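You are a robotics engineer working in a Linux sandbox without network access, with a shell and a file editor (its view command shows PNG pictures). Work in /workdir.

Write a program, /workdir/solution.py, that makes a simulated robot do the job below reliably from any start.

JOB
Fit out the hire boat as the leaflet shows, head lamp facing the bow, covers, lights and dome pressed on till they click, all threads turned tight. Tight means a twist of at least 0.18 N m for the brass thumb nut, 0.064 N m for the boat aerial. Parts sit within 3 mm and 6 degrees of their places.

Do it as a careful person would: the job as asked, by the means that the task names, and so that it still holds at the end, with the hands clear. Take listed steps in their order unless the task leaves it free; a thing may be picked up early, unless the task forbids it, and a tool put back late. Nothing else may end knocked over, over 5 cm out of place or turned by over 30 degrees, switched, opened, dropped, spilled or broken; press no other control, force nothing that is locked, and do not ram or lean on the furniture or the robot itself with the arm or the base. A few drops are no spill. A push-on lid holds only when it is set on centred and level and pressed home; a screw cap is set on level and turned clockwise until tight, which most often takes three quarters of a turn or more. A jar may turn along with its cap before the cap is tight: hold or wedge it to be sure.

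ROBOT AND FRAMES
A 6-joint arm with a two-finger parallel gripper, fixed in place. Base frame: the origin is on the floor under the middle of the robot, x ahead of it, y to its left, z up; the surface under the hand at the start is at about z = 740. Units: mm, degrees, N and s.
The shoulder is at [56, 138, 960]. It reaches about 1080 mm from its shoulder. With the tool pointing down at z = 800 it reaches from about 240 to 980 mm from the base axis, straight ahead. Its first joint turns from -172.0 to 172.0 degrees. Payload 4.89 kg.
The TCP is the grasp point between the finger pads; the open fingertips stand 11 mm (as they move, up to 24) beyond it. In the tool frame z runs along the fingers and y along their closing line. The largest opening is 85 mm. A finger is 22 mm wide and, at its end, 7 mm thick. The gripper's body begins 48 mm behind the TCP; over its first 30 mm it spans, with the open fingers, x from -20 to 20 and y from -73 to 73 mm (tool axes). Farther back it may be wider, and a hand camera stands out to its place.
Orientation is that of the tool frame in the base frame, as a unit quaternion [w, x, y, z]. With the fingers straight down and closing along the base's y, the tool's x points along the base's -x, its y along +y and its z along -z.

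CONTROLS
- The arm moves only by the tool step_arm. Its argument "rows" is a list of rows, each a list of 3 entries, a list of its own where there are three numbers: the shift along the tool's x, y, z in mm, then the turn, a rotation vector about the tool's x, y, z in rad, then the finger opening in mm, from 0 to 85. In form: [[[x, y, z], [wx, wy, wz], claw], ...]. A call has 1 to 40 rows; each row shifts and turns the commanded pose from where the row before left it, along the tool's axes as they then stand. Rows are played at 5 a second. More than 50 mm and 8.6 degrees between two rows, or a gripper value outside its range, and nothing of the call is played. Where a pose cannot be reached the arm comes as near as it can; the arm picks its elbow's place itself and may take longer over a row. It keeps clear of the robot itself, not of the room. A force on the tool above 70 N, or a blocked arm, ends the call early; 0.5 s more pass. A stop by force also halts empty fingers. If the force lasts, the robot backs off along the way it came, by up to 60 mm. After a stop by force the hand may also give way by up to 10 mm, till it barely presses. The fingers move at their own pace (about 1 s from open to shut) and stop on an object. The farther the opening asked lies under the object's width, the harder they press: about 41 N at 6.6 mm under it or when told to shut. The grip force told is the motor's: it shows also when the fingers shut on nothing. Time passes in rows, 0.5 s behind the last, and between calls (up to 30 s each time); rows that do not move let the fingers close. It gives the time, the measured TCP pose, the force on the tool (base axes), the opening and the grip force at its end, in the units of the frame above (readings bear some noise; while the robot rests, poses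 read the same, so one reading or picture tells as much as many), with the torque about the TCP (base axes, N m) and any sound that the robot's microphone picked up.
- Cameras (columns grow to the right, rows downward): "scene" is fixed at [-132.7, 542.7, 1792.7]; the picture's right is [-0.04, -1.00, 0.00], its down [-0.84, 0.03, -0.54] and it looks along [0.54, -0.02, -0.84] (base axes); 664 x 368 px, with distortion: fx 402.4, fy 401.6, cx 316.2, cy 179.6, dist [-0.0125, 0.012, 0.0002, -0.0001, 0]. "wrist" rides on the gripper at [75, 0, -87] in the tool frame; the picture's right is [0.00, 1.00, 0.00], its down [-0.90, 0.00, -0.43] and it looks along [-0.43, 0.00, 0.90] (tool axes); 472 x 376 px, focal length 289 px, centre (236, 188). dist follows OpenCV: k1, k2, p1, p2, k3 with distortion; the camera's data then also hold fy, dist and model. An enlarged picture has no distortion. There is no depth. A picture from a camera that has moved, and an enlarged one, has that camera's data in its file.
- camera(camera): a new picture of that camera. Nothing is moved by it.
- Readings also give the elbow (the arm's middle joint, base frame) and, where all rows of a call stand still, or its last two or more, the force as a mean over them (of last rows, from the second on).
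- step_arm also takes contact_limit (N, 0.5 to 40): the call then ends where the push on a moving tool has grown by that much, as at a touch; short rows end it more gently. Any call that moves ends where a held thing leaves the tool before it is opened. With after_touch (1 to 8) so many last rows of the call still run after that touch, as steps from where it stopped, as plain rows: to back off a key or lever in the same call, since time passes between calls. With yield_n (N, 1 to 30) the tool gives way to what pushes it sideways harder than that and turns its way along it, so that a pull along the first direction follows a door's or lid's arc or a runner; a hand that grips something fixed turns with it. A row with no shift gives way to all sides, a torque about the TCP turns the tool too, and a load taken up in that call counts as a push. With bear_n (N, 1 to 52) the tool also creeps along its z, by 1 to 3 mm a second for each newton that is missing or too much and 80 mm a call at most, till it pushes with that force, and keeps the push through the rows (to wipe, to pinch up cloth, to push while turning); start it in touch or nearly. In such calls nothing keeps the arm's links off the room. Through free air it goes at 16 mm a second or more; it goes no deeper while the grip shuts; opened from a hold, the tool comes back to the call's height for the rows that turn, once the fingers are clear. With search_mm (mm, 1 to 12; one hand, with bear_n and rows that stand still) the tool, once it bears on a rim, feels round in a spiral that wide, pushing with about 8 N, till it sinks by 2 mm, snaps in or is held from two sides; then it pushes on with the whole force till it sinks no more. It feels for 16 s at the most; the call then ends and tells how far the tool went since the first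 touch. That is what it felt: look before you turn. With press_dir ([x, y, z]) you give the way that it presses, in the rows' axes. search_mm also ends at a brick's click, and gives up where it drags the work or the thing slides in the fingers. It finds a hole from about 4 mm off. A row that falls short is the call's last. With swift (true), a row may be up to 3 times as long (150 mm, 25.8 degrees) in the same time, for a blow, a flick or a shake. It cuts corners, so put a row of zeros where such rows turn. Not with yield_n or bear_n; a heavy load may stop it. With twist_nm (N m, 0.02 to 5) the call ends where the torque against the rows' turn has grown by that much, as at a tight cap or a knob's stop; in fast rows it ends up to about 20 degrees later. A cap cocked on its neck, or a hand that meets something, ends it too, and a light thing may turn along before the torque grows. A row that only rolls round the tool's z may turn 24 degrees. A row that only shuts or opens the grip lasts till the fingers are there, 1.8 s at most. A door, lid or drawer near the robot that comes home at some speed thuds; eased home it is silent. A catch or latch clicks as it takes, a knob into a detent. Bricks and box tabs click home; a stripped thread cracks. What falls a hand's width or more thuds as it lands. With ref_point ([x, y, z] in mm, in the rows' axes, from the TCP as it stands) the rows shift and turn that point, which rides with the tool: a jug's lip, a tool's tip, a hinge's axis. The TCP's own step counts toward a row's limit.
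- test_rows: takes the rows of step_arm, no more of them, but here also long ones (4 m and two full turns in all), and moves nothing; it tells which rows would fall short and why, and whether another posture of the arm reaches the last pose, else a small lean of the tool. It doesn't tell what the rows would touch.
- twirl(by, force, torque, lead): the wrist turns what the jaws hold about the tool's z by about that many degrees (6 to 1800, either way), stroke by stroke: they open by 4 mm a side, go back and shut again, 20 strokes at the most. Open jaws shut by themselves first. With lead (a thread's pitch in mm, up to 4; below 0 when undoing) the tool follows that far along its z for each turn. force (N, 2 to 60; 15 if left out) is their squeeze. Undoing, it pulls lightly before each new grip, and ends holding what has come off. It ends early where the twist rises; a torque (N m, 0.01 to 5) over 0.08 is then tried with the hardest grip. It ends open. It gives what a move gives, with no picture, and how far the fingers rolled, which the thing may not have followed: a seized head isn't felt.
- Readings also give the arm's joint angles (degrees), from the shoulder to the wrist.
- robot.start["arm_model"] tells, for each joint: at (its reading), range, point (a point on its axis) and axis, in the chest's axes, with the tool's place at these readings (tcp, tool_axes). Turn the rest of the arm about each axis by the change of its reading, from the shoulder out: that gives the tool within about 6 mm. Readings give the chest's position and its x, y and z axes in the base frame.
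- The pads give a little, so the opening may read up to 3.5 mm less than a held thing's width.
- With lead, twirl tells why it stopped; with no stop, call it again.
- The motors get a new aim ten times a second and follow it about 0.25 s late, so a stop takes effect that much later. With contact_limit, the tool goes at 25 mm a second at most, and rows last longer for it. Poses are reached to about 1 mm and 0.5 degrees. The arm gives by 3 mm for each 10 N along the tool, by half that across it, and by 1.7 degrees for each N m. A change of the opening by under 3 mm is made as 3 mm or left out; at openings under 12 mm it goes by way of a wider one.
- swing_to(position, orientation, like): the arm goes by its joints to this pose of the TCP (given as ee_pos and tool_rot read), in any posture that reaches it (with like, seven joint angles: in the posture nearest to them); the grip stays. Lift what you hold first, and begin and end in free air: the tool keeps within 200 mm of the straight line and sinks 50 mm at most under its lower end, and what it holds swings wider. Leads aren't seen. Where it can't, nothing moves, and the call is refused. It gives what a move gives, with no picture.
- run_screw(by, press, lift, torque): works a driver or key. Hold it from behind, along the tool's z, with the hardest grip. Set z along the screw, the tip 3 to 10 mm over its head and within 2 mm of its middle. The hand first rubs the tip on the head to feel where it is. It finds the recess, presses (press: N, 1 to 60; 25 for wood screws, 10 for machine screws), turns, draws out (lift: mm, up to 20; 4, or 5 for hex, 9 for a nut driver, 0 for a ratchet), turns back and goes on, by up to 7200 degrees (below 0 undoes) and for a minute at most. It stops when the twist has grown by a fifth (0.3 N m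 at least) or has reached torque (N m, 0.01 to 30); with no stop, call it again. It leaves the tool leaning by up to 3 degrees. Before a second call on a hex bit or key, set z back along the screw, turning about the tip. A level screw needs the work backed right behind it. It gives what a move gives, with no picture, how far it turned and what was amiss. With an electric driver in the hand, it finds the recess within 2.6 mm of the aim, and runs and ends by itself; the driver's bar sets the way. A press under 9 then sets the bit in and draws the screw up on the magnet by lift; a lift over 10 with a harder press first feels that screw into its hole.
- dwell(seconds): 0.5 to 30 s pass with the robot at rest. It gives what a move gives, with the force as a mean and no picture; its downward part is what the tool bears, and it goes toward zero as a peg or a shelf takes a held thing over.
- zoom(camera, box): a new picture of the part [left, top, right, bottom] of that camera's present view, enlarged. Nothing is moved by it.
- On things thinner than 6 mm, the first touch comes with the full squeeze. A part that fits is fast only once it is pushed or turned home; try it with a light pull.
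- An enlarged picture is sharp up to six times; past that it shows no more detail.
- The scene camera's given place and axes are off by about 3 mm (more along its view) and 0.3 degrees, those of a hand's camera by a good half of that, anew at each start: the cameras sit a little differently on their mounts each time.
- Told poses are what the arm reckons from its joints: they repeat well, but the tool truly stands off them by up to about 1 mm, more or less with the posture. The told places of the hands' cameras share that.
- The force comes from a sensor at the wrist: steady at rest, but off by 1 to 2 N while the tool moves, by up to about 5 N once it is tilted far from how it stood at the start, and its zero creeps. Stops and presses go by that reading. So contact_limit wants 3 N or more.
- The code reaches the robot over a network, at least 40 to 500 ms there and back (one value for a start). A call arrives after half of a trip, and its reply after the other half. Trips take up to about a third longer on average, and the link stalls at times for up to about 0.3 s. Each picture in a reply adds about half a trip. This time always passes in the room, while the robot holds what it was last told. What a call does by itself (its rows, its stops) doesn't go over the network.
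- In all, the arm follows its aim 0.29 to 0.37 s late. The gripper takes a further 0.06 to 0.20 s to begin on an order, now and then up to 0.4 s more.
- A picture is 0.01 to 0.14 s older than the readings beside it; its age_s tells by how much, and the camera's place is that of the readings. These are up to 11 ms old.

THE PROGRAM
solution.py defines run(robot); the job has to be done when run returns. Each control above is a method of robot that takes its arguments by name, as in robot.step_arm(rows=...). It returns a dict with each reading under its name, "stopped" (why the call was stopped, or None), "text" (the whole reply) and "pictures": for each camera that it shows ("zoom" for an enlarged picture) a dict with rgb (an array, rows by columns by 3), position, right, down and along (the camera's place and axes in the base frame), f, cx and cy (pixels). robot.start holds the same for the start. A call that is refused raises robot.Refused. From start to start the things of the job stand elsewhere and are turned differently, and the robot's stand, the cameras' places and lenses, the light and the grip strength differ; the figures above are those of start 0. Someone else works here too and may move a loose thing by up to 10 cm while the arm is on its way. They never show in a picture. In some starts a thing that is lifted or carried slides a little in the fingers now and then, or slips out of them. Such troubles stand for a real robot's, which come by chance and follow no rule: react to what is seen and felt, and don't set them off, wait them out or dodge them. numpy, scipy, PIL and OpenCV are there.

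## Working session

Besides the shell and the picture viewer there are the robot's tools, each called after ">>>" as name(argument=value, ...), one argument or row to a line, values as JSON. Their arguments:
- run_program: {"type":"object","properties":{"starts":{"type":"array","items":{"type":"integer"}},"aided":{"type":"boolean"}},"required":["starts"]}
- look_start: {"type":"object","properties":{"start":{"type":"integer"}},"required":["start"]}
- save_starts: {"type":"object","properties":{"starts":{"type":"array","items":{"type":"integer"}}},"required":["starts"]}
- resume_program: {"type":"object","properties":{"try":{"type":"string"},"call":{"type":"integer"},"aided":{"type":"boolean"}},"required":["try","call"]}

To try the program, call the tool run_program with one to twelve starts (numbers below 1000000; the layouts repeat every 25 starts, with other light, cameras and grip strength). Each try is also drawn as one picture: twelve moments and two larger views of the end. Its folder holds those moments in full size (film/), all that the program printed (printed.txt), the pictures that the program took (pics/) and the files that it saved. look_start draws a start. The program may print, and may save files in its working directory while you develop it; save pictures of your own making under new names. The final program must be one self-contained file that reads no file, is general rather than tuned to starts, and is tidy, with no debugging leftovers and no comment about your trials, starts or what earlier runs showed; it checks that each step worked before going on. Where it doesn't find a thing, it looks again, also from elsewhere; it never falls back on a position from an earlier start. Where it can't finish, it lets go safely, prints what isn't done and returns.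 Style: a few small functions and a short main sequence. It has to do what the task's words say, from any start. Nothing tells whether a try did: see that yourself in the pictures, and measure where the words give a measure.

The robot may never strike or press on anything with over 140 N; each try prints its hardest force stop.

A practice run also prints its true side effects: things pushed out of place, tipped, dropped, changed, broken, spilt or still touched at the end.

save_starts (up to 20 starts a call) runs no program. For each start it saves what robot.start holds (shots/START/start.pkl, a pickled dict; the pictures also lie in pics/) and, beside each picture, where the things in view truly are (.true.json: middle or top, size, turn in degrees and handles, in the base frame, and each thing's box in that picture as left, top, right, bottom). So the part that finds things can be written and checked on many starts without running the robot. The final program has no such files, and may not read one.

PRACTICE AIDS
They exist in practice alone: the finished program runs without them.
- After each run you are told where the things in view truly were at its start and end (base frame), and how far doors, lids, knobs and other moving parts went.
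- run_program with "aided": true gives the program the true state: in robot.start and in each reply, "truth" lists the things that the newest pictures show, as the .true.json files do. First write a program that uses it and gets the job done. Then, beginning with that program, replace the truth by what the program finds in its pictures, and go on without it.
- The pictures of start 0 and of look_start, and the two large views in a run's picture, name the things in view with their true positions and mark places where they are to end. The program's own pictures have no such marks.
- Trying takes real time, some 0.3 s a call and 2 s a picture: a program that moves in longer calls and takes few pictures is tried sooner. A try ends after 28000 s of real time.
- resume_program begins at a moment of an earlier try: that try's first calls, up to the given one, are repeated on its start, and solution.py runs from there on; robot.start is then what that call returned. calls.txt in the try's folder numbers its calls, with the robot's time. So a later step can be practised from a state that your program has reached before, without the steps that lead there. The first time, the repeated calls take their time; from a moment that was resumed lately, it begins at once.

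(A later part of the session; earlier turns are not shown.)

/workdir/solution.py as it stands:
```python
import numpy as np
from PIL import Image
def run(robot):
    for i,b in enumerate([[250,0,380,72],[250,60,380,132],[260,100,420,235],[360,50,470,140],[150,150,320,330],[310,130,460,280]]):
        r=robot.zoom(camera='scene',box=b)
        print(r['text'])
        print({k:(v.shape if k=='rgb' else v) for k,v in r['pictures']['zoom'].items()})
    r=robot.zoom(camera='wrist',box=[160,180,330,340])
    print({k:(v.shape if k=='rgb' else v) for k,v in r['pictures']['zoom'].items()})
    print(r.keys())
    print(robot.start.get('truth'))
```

View /workdir/runs/003_start0/film.png

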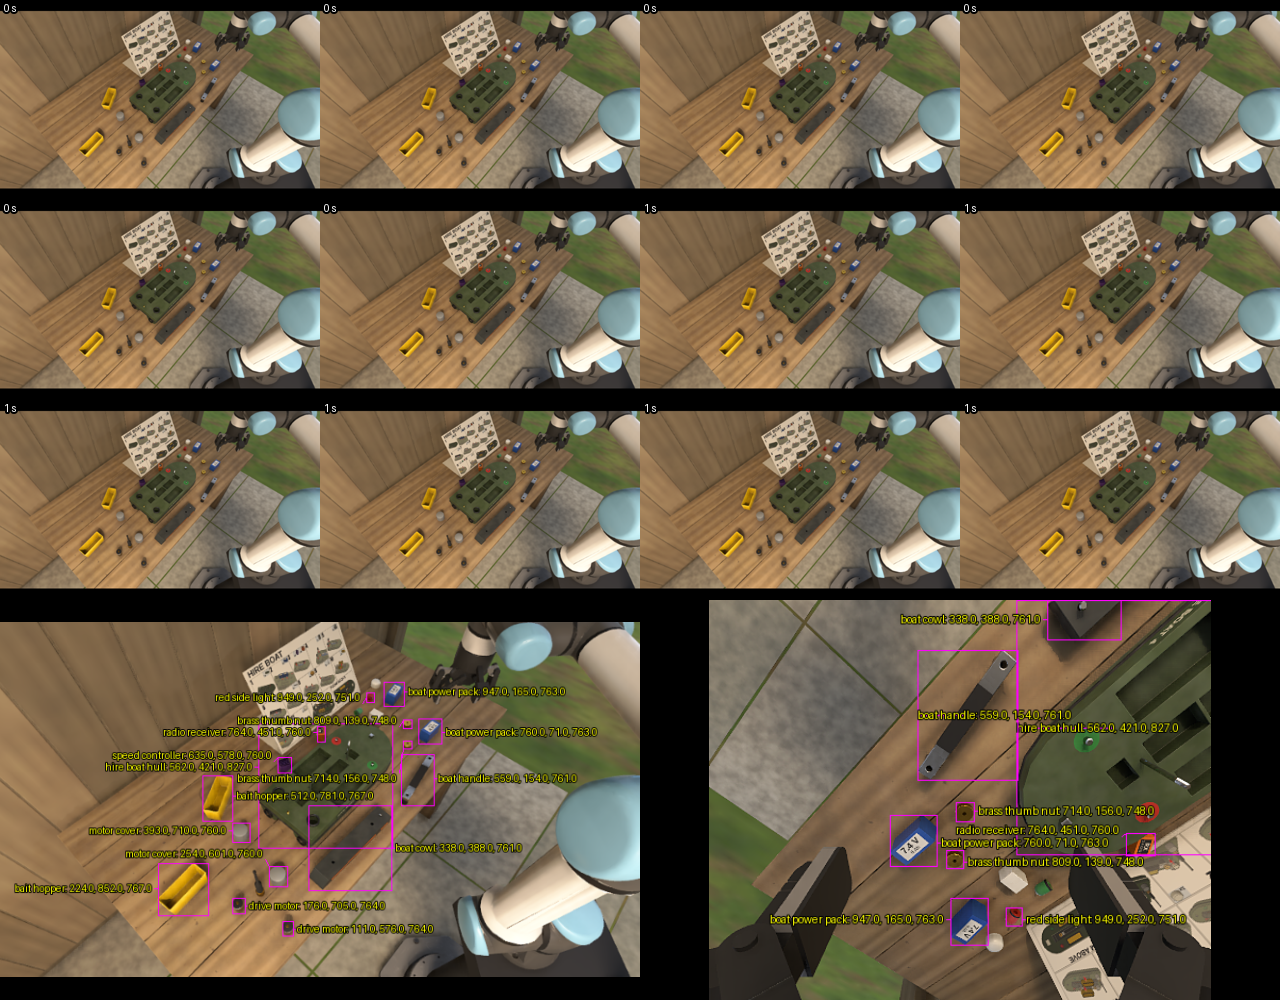

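```bash
cd /workdir; mkdir -p tmp; cat > mont.py <<'E'
import sys,cv2,numpy as np
def mont(files,out,cols=2,scale=1.0):
    ims=[cv2.imread(f) if isinstance(f,str) else f for f in files]
    ims=[cv2.resize(i,None,fx=scale,fy=scale,interpolation=cv2.INTER_CUBIC if scale>1 else cv2.INTER_AREA) for i in ims]
    h=max(i.shape[0] for i in ims);w=max(i.shape[1] for i in ims)
    rows=(len(ims)+cols-1)//cols
    M=np.zeros((rows*h,cols*w,3),np.uint8)
    for k,i in enumerate(ims):
        M[k//cols*h:k//cols*h+i.shape[0],k%cols*w:k%cols*w+i.shape[1]]=i
        if isinstance(files[k],str): cv2.putText(M,files[k].split('/')[-1][:-4],(k%cols*w+2,k//cols*h+12),0,0.4,(0,255,255),1)
    cv2.imwrite(out,M)
if __name__=='__main__':
    mont(sys.argv[4:],sys.argv[1],int(sys.argv[2]),float(sys.argv[3]))
E
python3 mont.py tmp/a.png 1 2 runs/003_start0/pics/00[12]_zoom.png;python3 mont.py tmp/b.png 2 1.3 runs/003_start0/pics/00[3456]_zoom.png
```

```text
(no output)
```

View /workdir/tmp/a.png

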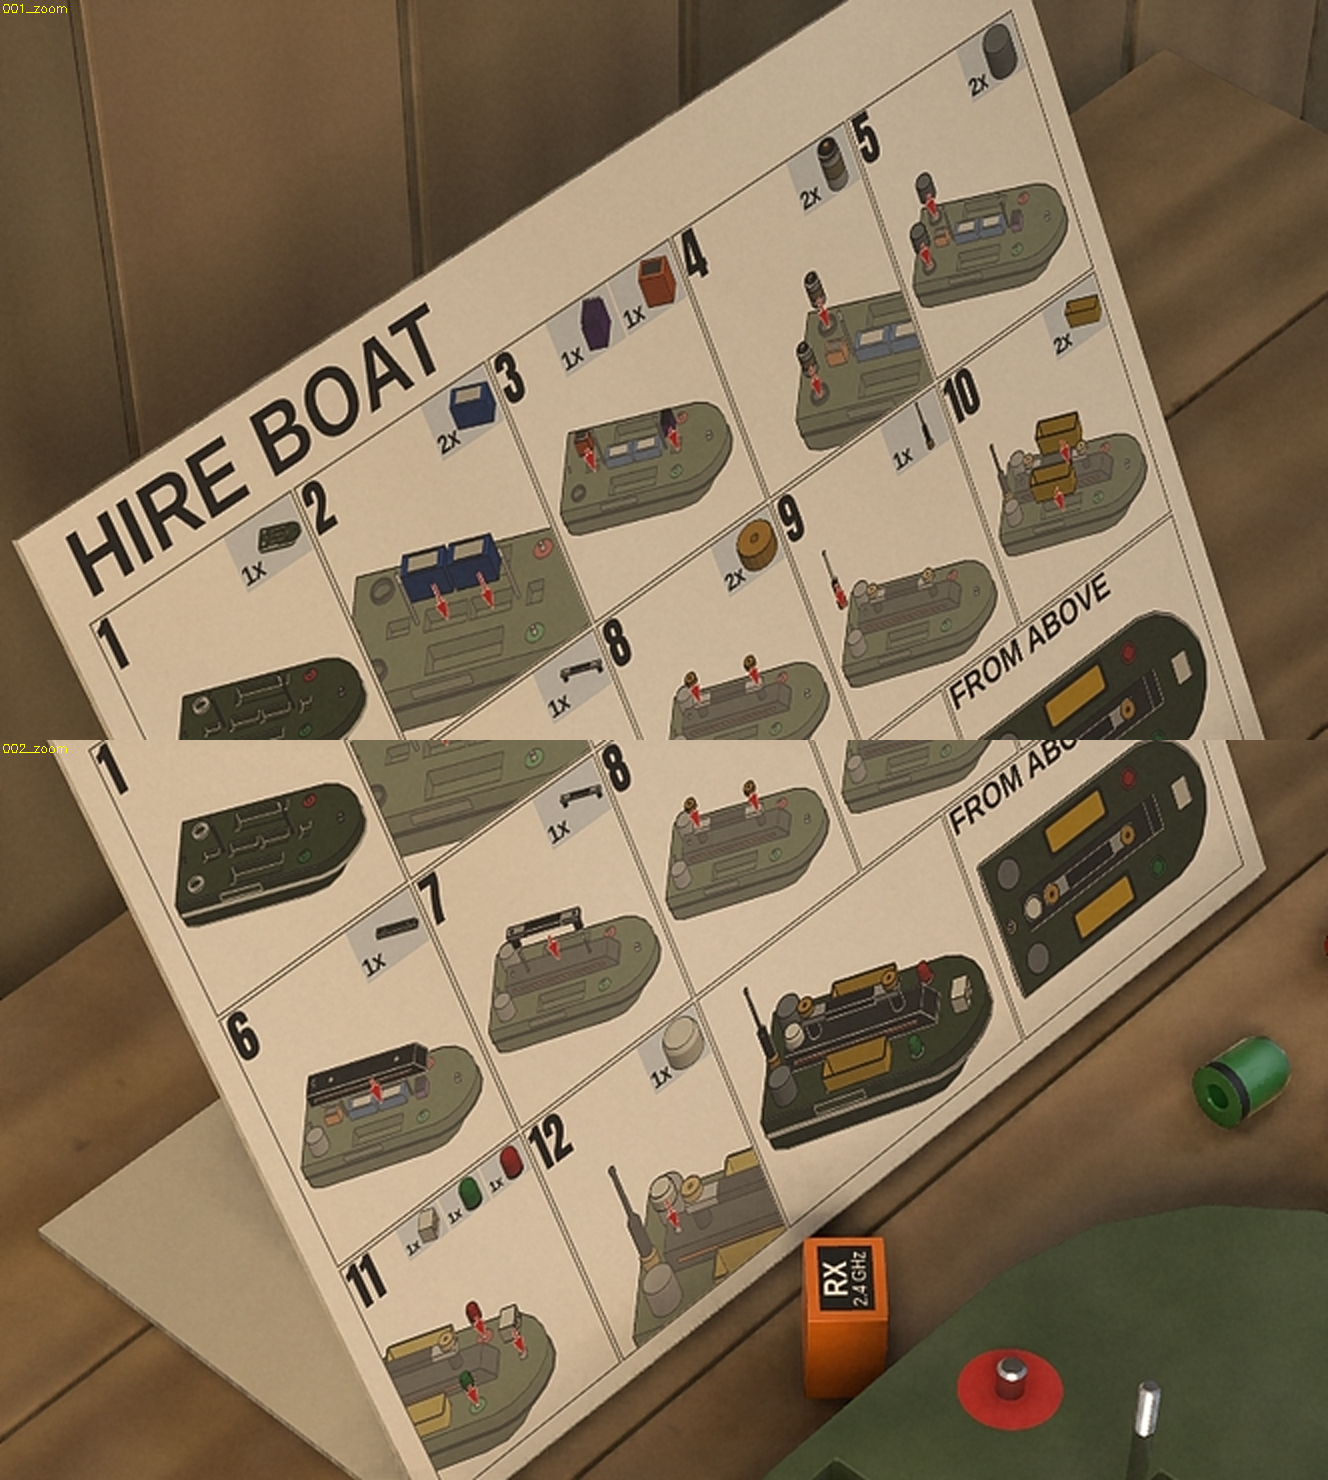

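View /workdir/tmp/b.png

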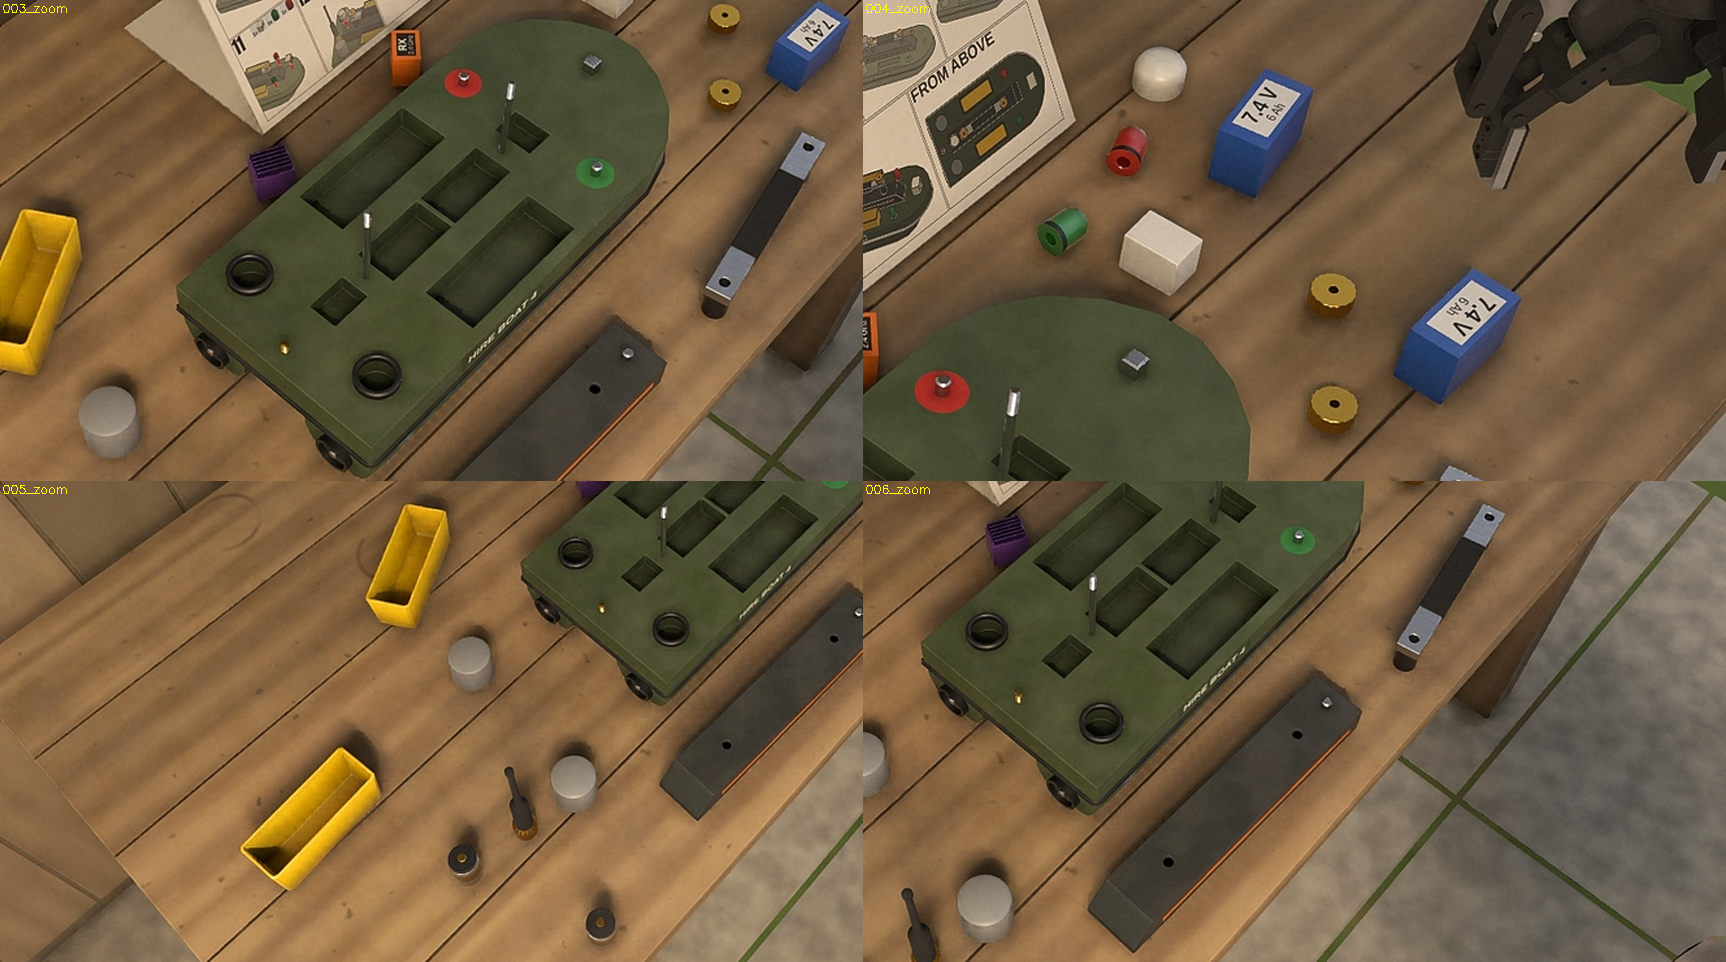

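```bash
cd /workdir; python3 - <<'E'
import pickle,cv2
from mont import mont
ims=[pickle.load(open(f'shots/{s}/start.pkl','rb'))['pictures']['scene']['rgb'][...,::-1].copy() for s in range(12)]
mont(ims,'tmp/a.png',3,1.0)
E
```

```text
(no output)
```

View /workdir/tmp/a.png

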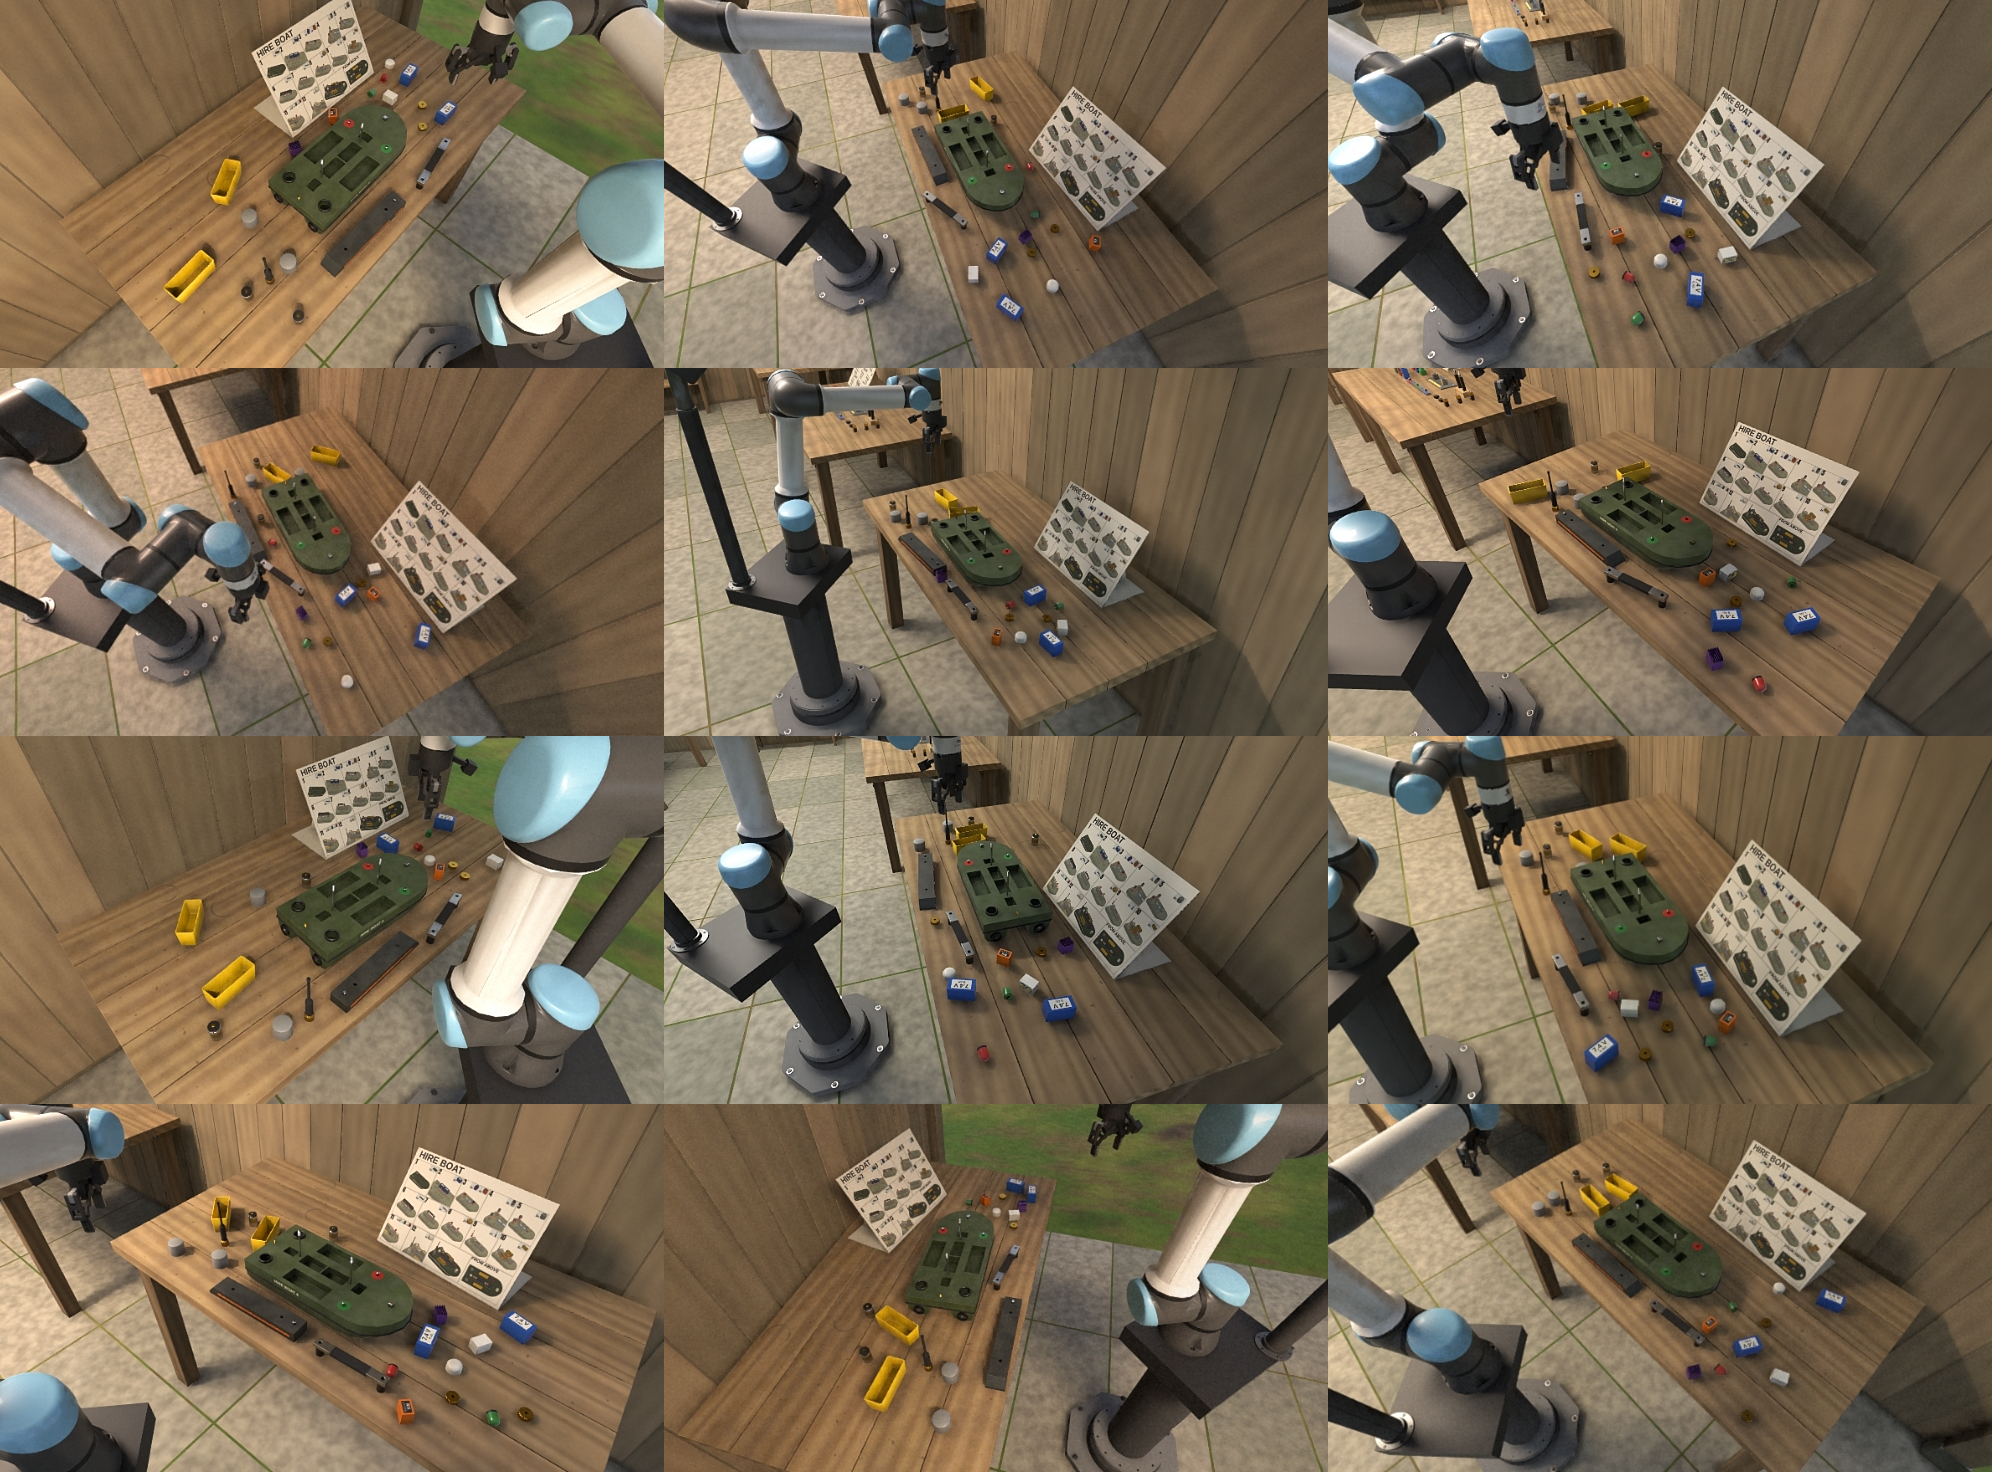

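```bash
cd /workdir; cat > base0.py <<'E'
import numpy as np, cv2, pickle, time
from scipy.spatial.transform import Rotation as Rot
np.set_printoptions(precision=2,suppress=True,linewidth=170)
def pose(R=np.eye(3),p=(0,0,0)):
    T=np.eye(4);T[:3,:3]=R;T[:3,3]=p;return T
def rx(a): return pose(Rot.from_euler('x',a,degrees=True).as_matrix())
def ry(a): return pose(Rot.from_euler('y',a,degrees=True).as_matrix())
def rz(a): return pose(Rot.from_euler('z',a,degrees=True).as_matrix())
def tr(x,y,z): return pose(p=(x,y,z))
inv=np.linalg.inv
DOWN=ry(180)
def tool(r): return pose(Rot.from_quat(r['tool_rot'],scalar_first=True).as_matrix(),r['ee_pos'])
def fk(q):
    T=tr(60,0,960)@rz(q[0])@ry(q[1])@tr(0,0,425)@ry(q[2])@tr(0,127,392)@ry(-q[3])@tr(100,0,0)@rx(90-q[4])@DOWN@tr(0,0,242)@rz(q[5])
    return T
def swing(robot,T):
    return robot.swing_to(position=T[:3,3].tolist(),orientation=Rot.from_matrix(T[:3,:3]).as_quat(scalar_first=True).tolist())
def rows_to(A,B,w,step=40,turn=8):
    D=inv(A)@B; rv=Rot.from_matrix(D[:3,:3]).as_rotvec()
    n=max(1,int(np.ceil(max(np.linalg.norm(D[:3,3])/step,np.degrees(np.linalg.norm(rv))/turn))))
    rows=[];P=np.eye(4)
    for k in range(1,n+1):
        Q=pose(Rot.from_rotvec(rv*k/n).as_matrix(),D[:3,3]*k/n);S=inv(P)@Q;P=Q
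        rows.append([S[:3,3].tolist(),Rot.from_matrix(S[:3,:3]).as_rotvec().tolist(),w])
    return rows
CAM=pose(np.array([[0,1,0],[-.9028,0,-.4301],[-.4301,0,.9028]]).T,(75,0,-87))
def looking(target,dist,az,tilt=0):
    "tool pose whose camera looks at target; az: heading of view, tilt: camera axis from vertical"
    C=tr(*target)@rz(az)@ry(-tilt)@pose(np.array([[0,1,0],[1,0,0],[0,0,-1]]).T)@tr(0,0,-dist)
    return C@inv(CAM)
def zoom(robot,P,pt,z):
    C=P@CAM;p=(inv(C)@np.r_[pt,1])[:3];u=236+288.6*p[0]/p[2];v=188+288.6*p[1]/p[2]
    w,h=236/z,188/z;u=np.clip(u,w,472-w);v=np.clip(v,h,376-h)
    return robot.zoom(camera='wrist',box=[int(u-w),int(v-h),int(u+w),int(v+h)])
E
cat > e1.py <<'E'
def run(robot):
    r=robot.start
    print(fk(np.array(r['joint angles'])[[0,1,3,4,5,6]]),tool(r))
    P=tool(r)
    def go(B,**k):
        nonlocal P,r
        rows=rows_to(P,B,85)
        t=time.time();c=r['clock']
        for i in range(0,len(rows),40):
            r=robot.step_arm(rows=rows[i:i+40],**k)
        P=B
        q=np.array(r['joint angles'])[[0,1,3,4,5,6]]
        E=inv(B)@tool(r);F=inv(fk(q))@tool(r)
        print(len(rows),'real',round(time.time()-t,1),'sim',round(r['clock']-c,1),'err',E[:3,3],np.degrees(Rot.from_matrix(E[:3,:3]).as_rotvec()),'fk',F[:3,3],np.degrees(Rot.from_matrix(F[:3,:3]).as_rotvec()),q,r['stopped'],list(r['pictures']))
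    H=tr(562,421,740)@rz(-45)
    go(looking((562,421,820),380,45,0))
    print(r['text'])
    t=time.time();robot.camera(camera='wrist');print(time.time()-t)
    for x in (-150,-50,50,150):
        for y in (-50,50):
            zoom(robot,P,(H@[x,y,80,1])[:3],3)
    for az in (-45,135):
        go(looking((562,421,820),380,45,0))
        go(looking((562,421,820),400,az,30))
        robot.camera(camera='wrist')
        for x in (-150,0,150):
            zoom(robot,P,(H@[x,0,100,1])[:3],2.5)
    robot.camera(camera='scene')
E
cat base0.py e1.py > solution.py
```

```text
(no output)
```

>>> run_program(
  starts=[0],
  aided=true,
)

```text
start 0: the program ran to its end; ended at 16 s after 23 calls; force stops 0; side effects: none; picture: runs/004_start0/film.png
truly, at the start (base frame, mm): hire boat hull middle [562.0, 421.0, 827.0], turned -45.0 degrees; boat power pack middle [947.0, 165.0, 763.0], turned -36.0 degrees; boat power pack middle [760.0, 71.0, 763.0], turned 134.0 degrees; radio receiver middle [764.0, 451.0, 760.0], turned -1.0 degrees; speed controller middle [635.0, 578.0, 760.0], turned 18.0 degrees; drive motor middle [111.0, 576.0, 764.0], turned -166.0 degrees; drive motor middle [176.0, 705.0, 764.0], turned -124.0 degrees; bait hopper middle [224.0, 852.0, 767.0], turned -40.0 degrees; bait hopper middle [512.0, 781.0, 767.0], turned 165.0 degrees; boat cowl middle [338.0, 388.0, 761.0], turned 133.0 degrees; boat handle middle [559.0, 154.0, 761.0], turned 144.0 degrees; motor cover middle [393.0, 710.0, 760.0], turned 7.0 degrees; motor cover middle [254.0, 601.0, 760.0], turned -36.0 degrees; brass thumb nut middle [809.0, 139.0, 748.0], turned 103.0 degrees; brass thumb nut middle [714.0, 156.0, 748.0], turned 20.0 degrees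; red side light middle [949.0, 252.0, 751.0], turned -23.0 degrees
truly, at the end (base frame, mm): hire boat hull middle [562.0, 421.0, 827.0], turned -45.0 degrees; boat power pack middle [947.0, 165.0, 763.0], turned -36.0 degrees; boat power pack middle [760.0, 71.0, 763.0], turned 134.0 degrees; radio receiver middle [764.0, 451.0, 760.0], turned -1.0 degrees; speed controller middle [635.0, 578.0, 760.0], turned 18.0 degrees; drive motor middle [111.0, 576.0, 764.0], turned -166.0 degrees; drive motor middle [176.0, 705.0, 764.0], turned -124.0 degrees; bait hopper middle [224.0, 852.0, 767.0], turned -40.0 degrees; bait hopper middle [512.0, 781.0, 767.0], turned 165.0 degrees; boat cowl middle [338.0, 388.0, 761.0], turned 133.0 degrees; boat handle middle [559.0, 154.0, 761.0], turned 144.0 degrees; motor cover middle [393.0, 710.0, 760.0], turned 7.0 degrees; motor cover middle [254.0, 601.0, 760.0], turned -36.0 degrees; brass thumb nut middle [809.0, 139.0, 748.0], turned 103.0 degrees; brass thumb nut middle [714.0, 156.0, 748.0], turned 20.0 degrees; red side light middle [949.0, 252.0, 751.0], turned -23.0 degrees
[[  -1.     -0.     -0.    551.97]
 [   0.      1.     -0.    141.66]
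 [   0.     -0.     -1.   1117.5 ]
 [   0.      0.      0.      1.  ]] [[  -1.     0.     0.   551.8]
 [   0.     1.     0.   149. ]
 [   0.     0.    -1.  1117.7]
 [   0.     0.     0.     1. ]]
8 real 1.7 sim 2.5 err [-0.02  0.57  0.77] [ 0.17  0.1  -0.05] fk [-1.51  6.71 -0.57] [-0.12 -0.04 -0.04] [ 31.2  46.2  29.8  51.1  96.2 -12.5] None []
clock: 2.5
ee_pos: [582.8, 442.6, 1088.5]
tool_rot: [-0.204, -0.374, 0.901, -0.086]
contact_force: [-1.2, -0.7, -1.1]
torque: [0.04, -0.13, 0.03]
gripper_width: 85.2
gripper_force: 0.0
joint angles: [31.2, 46.2, 0.0, 29.8, 51.1, 96.2, -12.5]
elbow: [319.0, 165.1, 1254.1]
joints allow a turn about the tool's z of: [180.0, -160.0]
chest position: [0.0, 0.1, 960.0]
chest axes: [[1.0, 0.0001, 0.0], [-0.0001, 1.0, 0.0], [0.0, 0.0, 1.0]]
0.42283129692077637
1 real 0.7 sim 2.4 err [0.08 0.21 0.71] [ 0.17  0.1  -0.05] fk [-1.4   7.13 -0.66] [ 0.03 -0.02 -0.13] [ 31.1  46.2  29.8  51.1  96.1 -12.5] None []
12 real 2.1 sim 3.1 err [ 0.15 -0.71  0.09] [ 0.01  0.05 -0.03] fk [ 7.53  0.39 -0.63] [ 0.03  0.05 -0.05] [40.2 21.  73.5 94.9 94.5 85.2] None []
12 real 2.2 sim 3.8 err [0.38 0.64 0.74] [-0.2   0.08 -0.02] fk [-1.35  7.4  -0.81] [ 0.01 -0.06  0.01] [ 31.   46.2  29.8  51.   95.8 -12.7] None []
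12 real 2.2 sim 3.1 err [-0.22  0.49 -0.08] [ 0.17 -0.14 -0.15] fk [-6.04 -3.38  1.  ] [ 0.01 -0.11 -0.11] [  17.    24.3   68.1   90.4   85.9 -118.1] None []
```

```bash
cd /workdir; ls runs/004_start0/pics/*.png | xargs -n1 basename | tr '\n' ' '; python3 mont.py tmp/a.png 4 1 $(ls runs/004_start0/pics/*.png | sed -n '3,19p' | grep -v scene)
```

```text
000_scene.png 000_wrist.png 002_wrist.png 003_zoom.png 004_zoom.png 005_zoom.png 006_zoom.png 007_zoom.png 008_zoom.png 009_zoom.png 010_zoom.png 014_wrist.png 015_zoom.png 016_zoom.png 017_zoom.png 021_wrist.png 022_zoom.png 023_zoom.png 024_zoom.png 025_scene.png 
```

View /workdir/tmp/a.png

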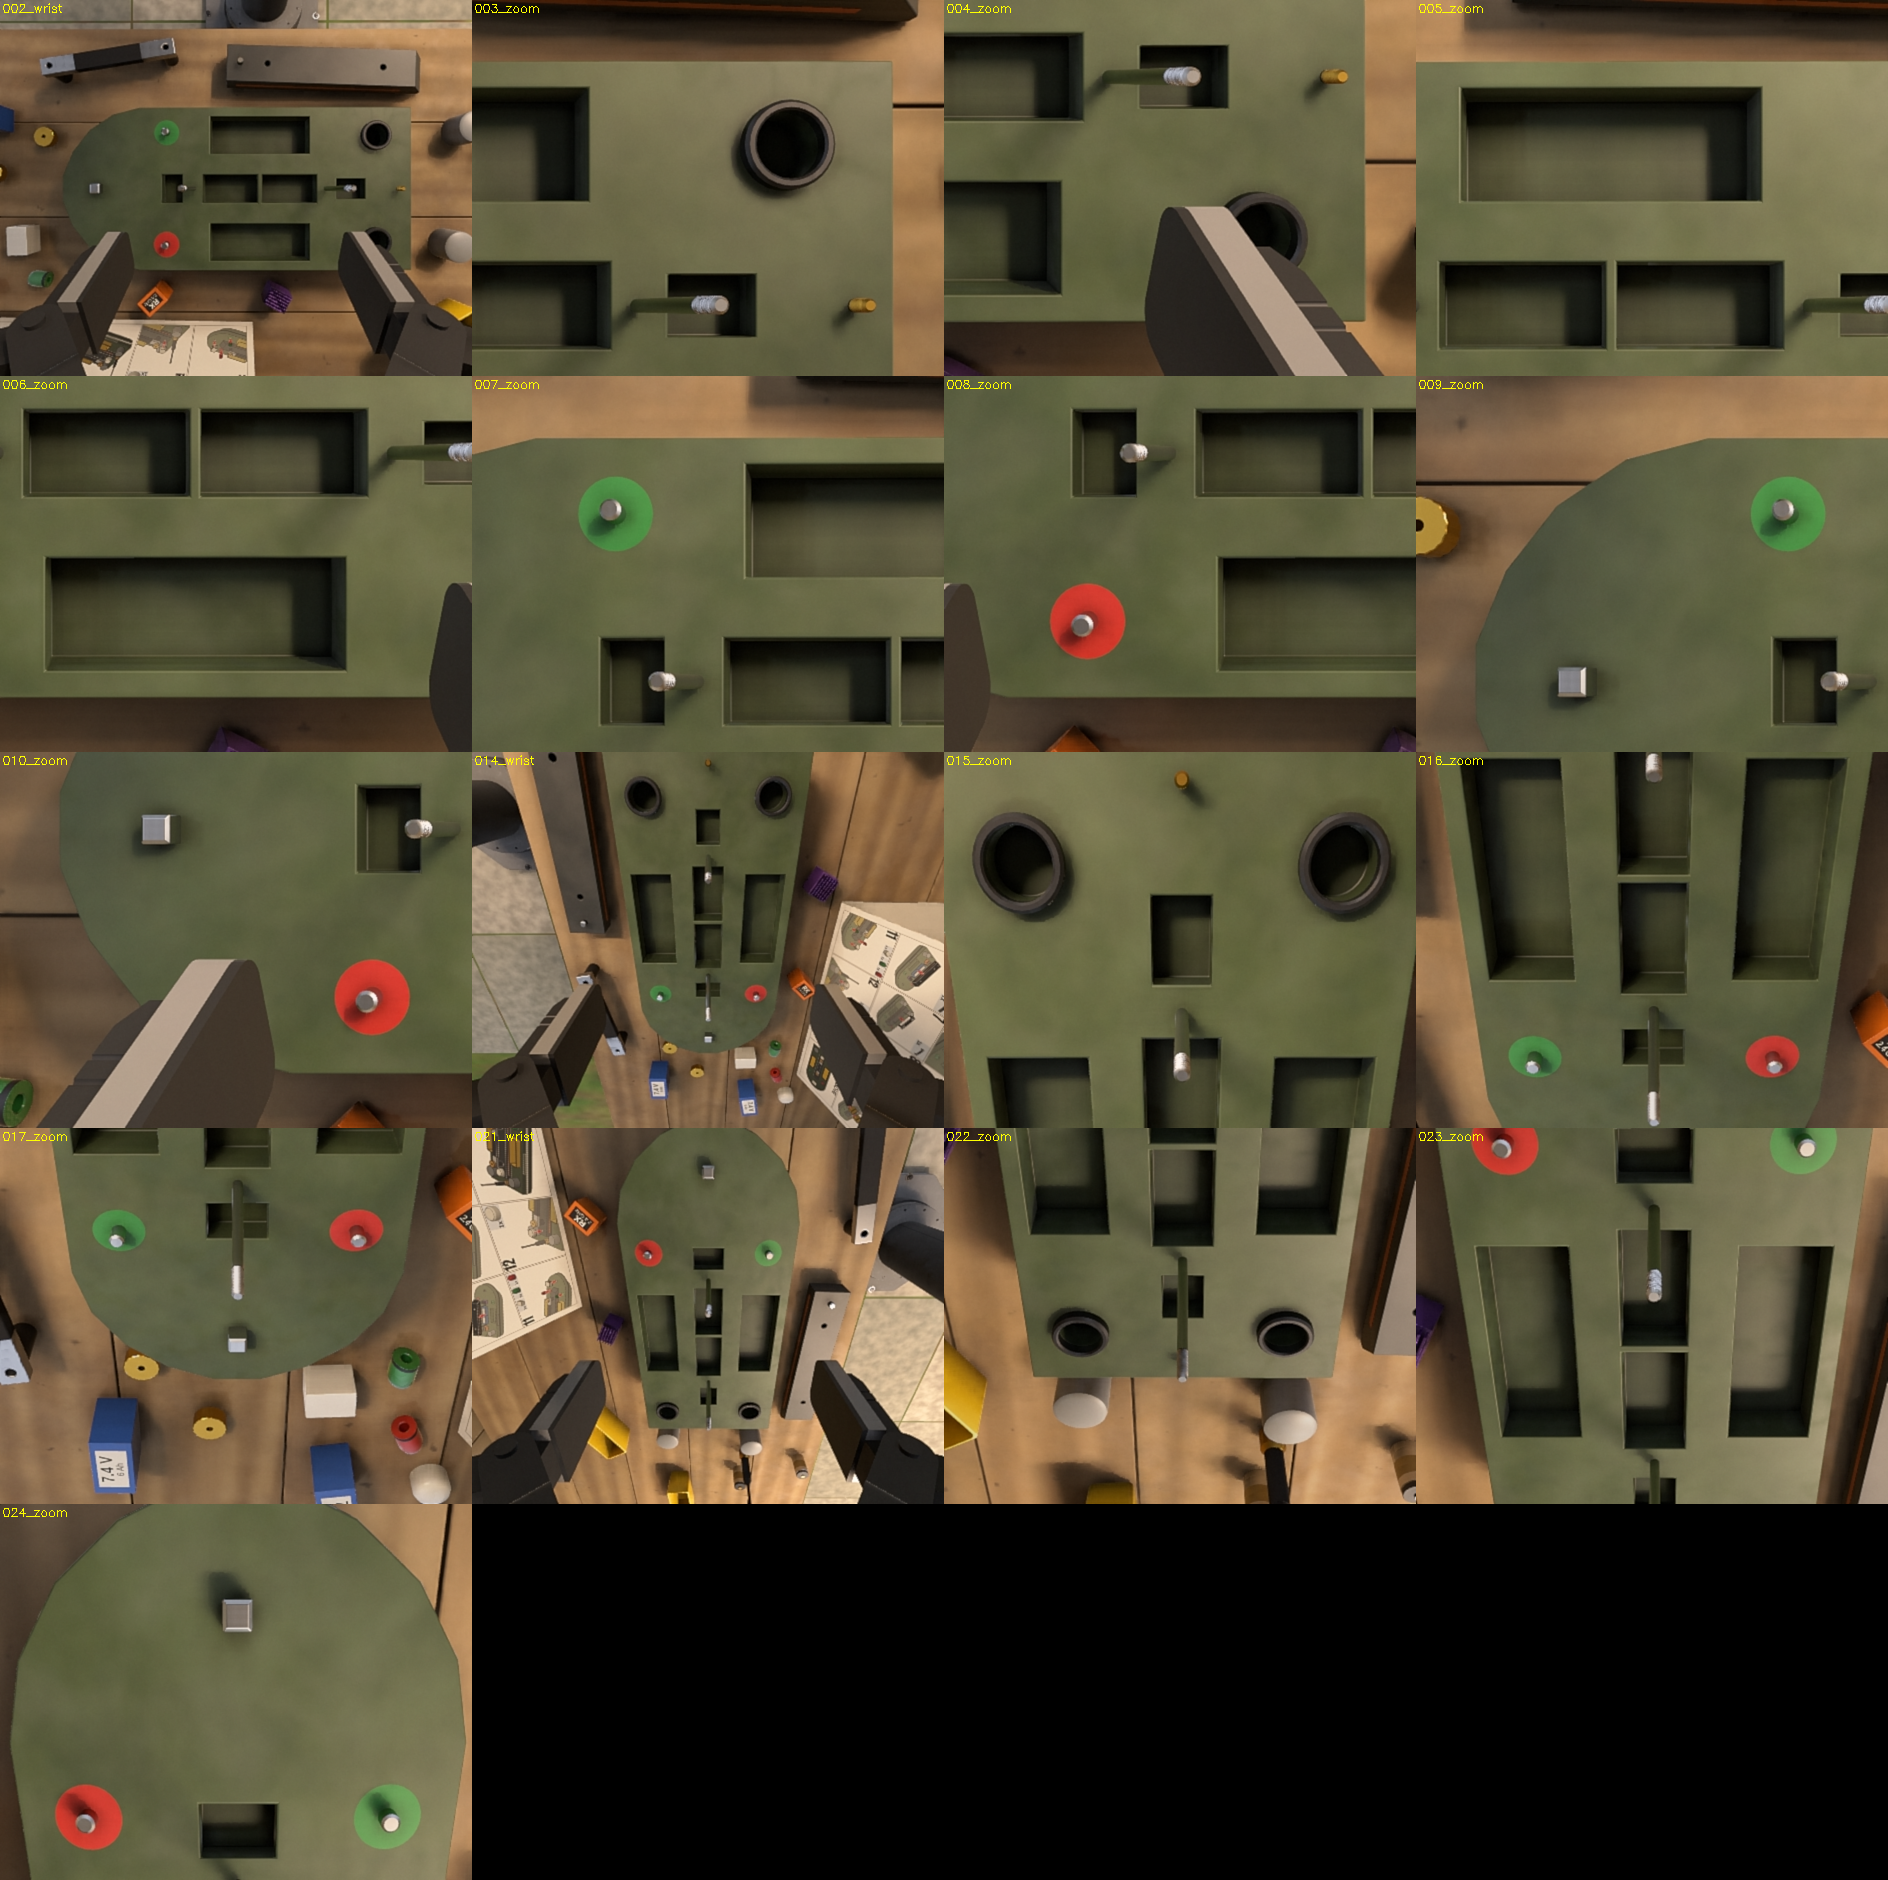

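```bash
cd /workdir; sed -i 's/tr(0,127,392)/tr(0,134,392)/' base0.py; cat > dev.py <<'E'
import json,cv2,numpy as np,glob
np.set_printoptions(precision=2,suppress=True,linewidth=170)
def load(f):
    d=json.load(open(f[:-4]+'.json'));d={k:(np.array(v) if isinstance(v,list) else v) for k,v in d.items()}
    d['rgb']=cv2.imread(f)[...,::-1].copy();return d
def back(p,u,v,z):
    d=p['along']+p['right']*(u-p['cx'])/p['f']+p['down']*(v-p['cy'])/p.get('fy',p['f'])
    return p['position']+d*(z-p['position'][2])/d[2]
def proj(p,X):
    D=np.asarray(X,float)-p['position'];z=D@p['along']
    return np.stack([p['cx']+p['f']*(D@p['right'])/z,p['cy']+p.get('fy',p['f'])*(D@p['down'])/z],-1)
E
python3 - <<'E'
from dev import *
p=load('runs/003_start0/pics/004_zoom.png')
print(back(p,228,58,755),back(p,153,178,751),back(p,229,192,755))
p=load('runs/003_start0/pics/005_zoom.png');print(back(p,404,267,745),[back(p,392,225,z) for z in (850,870,890)])
p=load('runs/003_start0/pics/002_zoom.png');print(back(p,633,64,742),back(p,20,245,742))
E
cat > e2.py <<'E'
def run(robot):
    r=robot.start
    P=tool(r)
    def go(B,**k):
        nonlocal P,r
        rows=rows_to(P,B,85)
        for i in range(0,len(rows),40):
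            r=robot.step_arm(rows=rows[i:i+40],**k)
        P=B
        E=inv(B)@tool(r)
        if r['stopped'] or np.linalg.norm(E[:3,3])>2: print('!!',r['stopped'],E[:3,3]);P=tool(r)
        r=robot.dwell(seconds=0.6)
        q=np.array(r['joint angles'])[[0,1,3,4,5,6]]
        E2=inv(B)@tool(r);F=inv(tool(r))@fk(q)
        print(E[:3,3],E2[:3,3],tool(r)[:3,3]-fk(q)[:3,3])
    A=dict(pack=((760,71,763),3),nut=((714,156,748),6),red=((949,252,751),6),green=((878,291,751),6),lamp=((838,230,755),5),dome=((1003,215,755),6))
    B=dict(motor=((176,705,764),4),cover=((254,601,760),4),aer=((180,655,800),1.8),hop=((224,852,767),1.8))
    def shots(D):
        for k,(p,z) in D.items(): zoom(robot,P,p,z)
    for az,tilt in ((10,10),(10,62),(60,55),(-40,55)):
        go(tr(0,0,60)@P)
        go(looking((850,190,755),340,az,tilt)) if tilt>20 else go(looking((790,170,755),300,az,tilt))
        robot.camera(camera='wrist');shots(A)
    go(tr(500,300,1100)@rz(30)@DOWN)
    for az,tilt in ((80,5),(80,62),(130,55)):
        go(tr(0,0,40)@P)
        go(looking((210,690,765),330,az,tilt))
        robot.camera(camera='wrist');shots(B)
    go(tr(400,400,1100)@rz(45)@DOWN)
    for az,tilt in ((45,0),(45,55)):
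        go(looking((338,388,761),330,az,tilt));robot.camera(camera='wrist')
        for s in (-100,100): zoom(robot,P,(338-.682*s,388+.731*s,770),3)
        go(looking((559,154,761),330,az,tilt));zoom(robot,P,(559,154,761),2)
        zoom(robot,P,(559-65,154+47,761),5)
    go(tr(330,450,1020)@rz(90)@DOWN)
    robot.camera(camera='scene')
    go(looking((700,520,780),340,45,15))
    zoom(robot,P,(764,451,760),5);zoom(robot,P,(635,578,760),5)
    go(looking((800,540,850),400,45,50))
    robot.camera(camera='wrist')
    for x in (0,1,2):
      for y in (0,1,2): robot.zoom(camera='wrist',box=[x*140+10,y*110+10,x*140+180,y*110+145])
E
cat base0.py e2.py > solution.py
```

```text
[1029.24  220.09  755.  ] [885.74 304.93 751.  ] [862.71 242.39 755.  ]
[220.44 651.53 745.  ] [array([237.37, 656.14, 850.  ]), array([229.52, 653.74, 870.  ]), array([221.66, 651.33, 890.  ])]
[1000.98  281.05  742.  ] [841.63 721.28 742.  ]
```

```bash
cd /workdir; sed -i 's/(878,291,751)/(886,305,751)/; s/(838,230,755)/(863,242,755)/; s/(1003,215,755)/(1029,220,755)/; s/(180,655,800),1.8/(220,651,815),1.6/; s/((10,10),(10,62),(60,55),(-40,55))/((10,10),(15,62),(55,55),(-10,50))/; s/looking((210,690,765),330,az,tilt)/looking((210,690,800),340,az,tilt)/; s/((80,5),(80,62),(130,55))/((80,15),(80,58),(105,50))/' e2.py; cat base0.py e2.py > solution.py
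```

```text
(no output)
```

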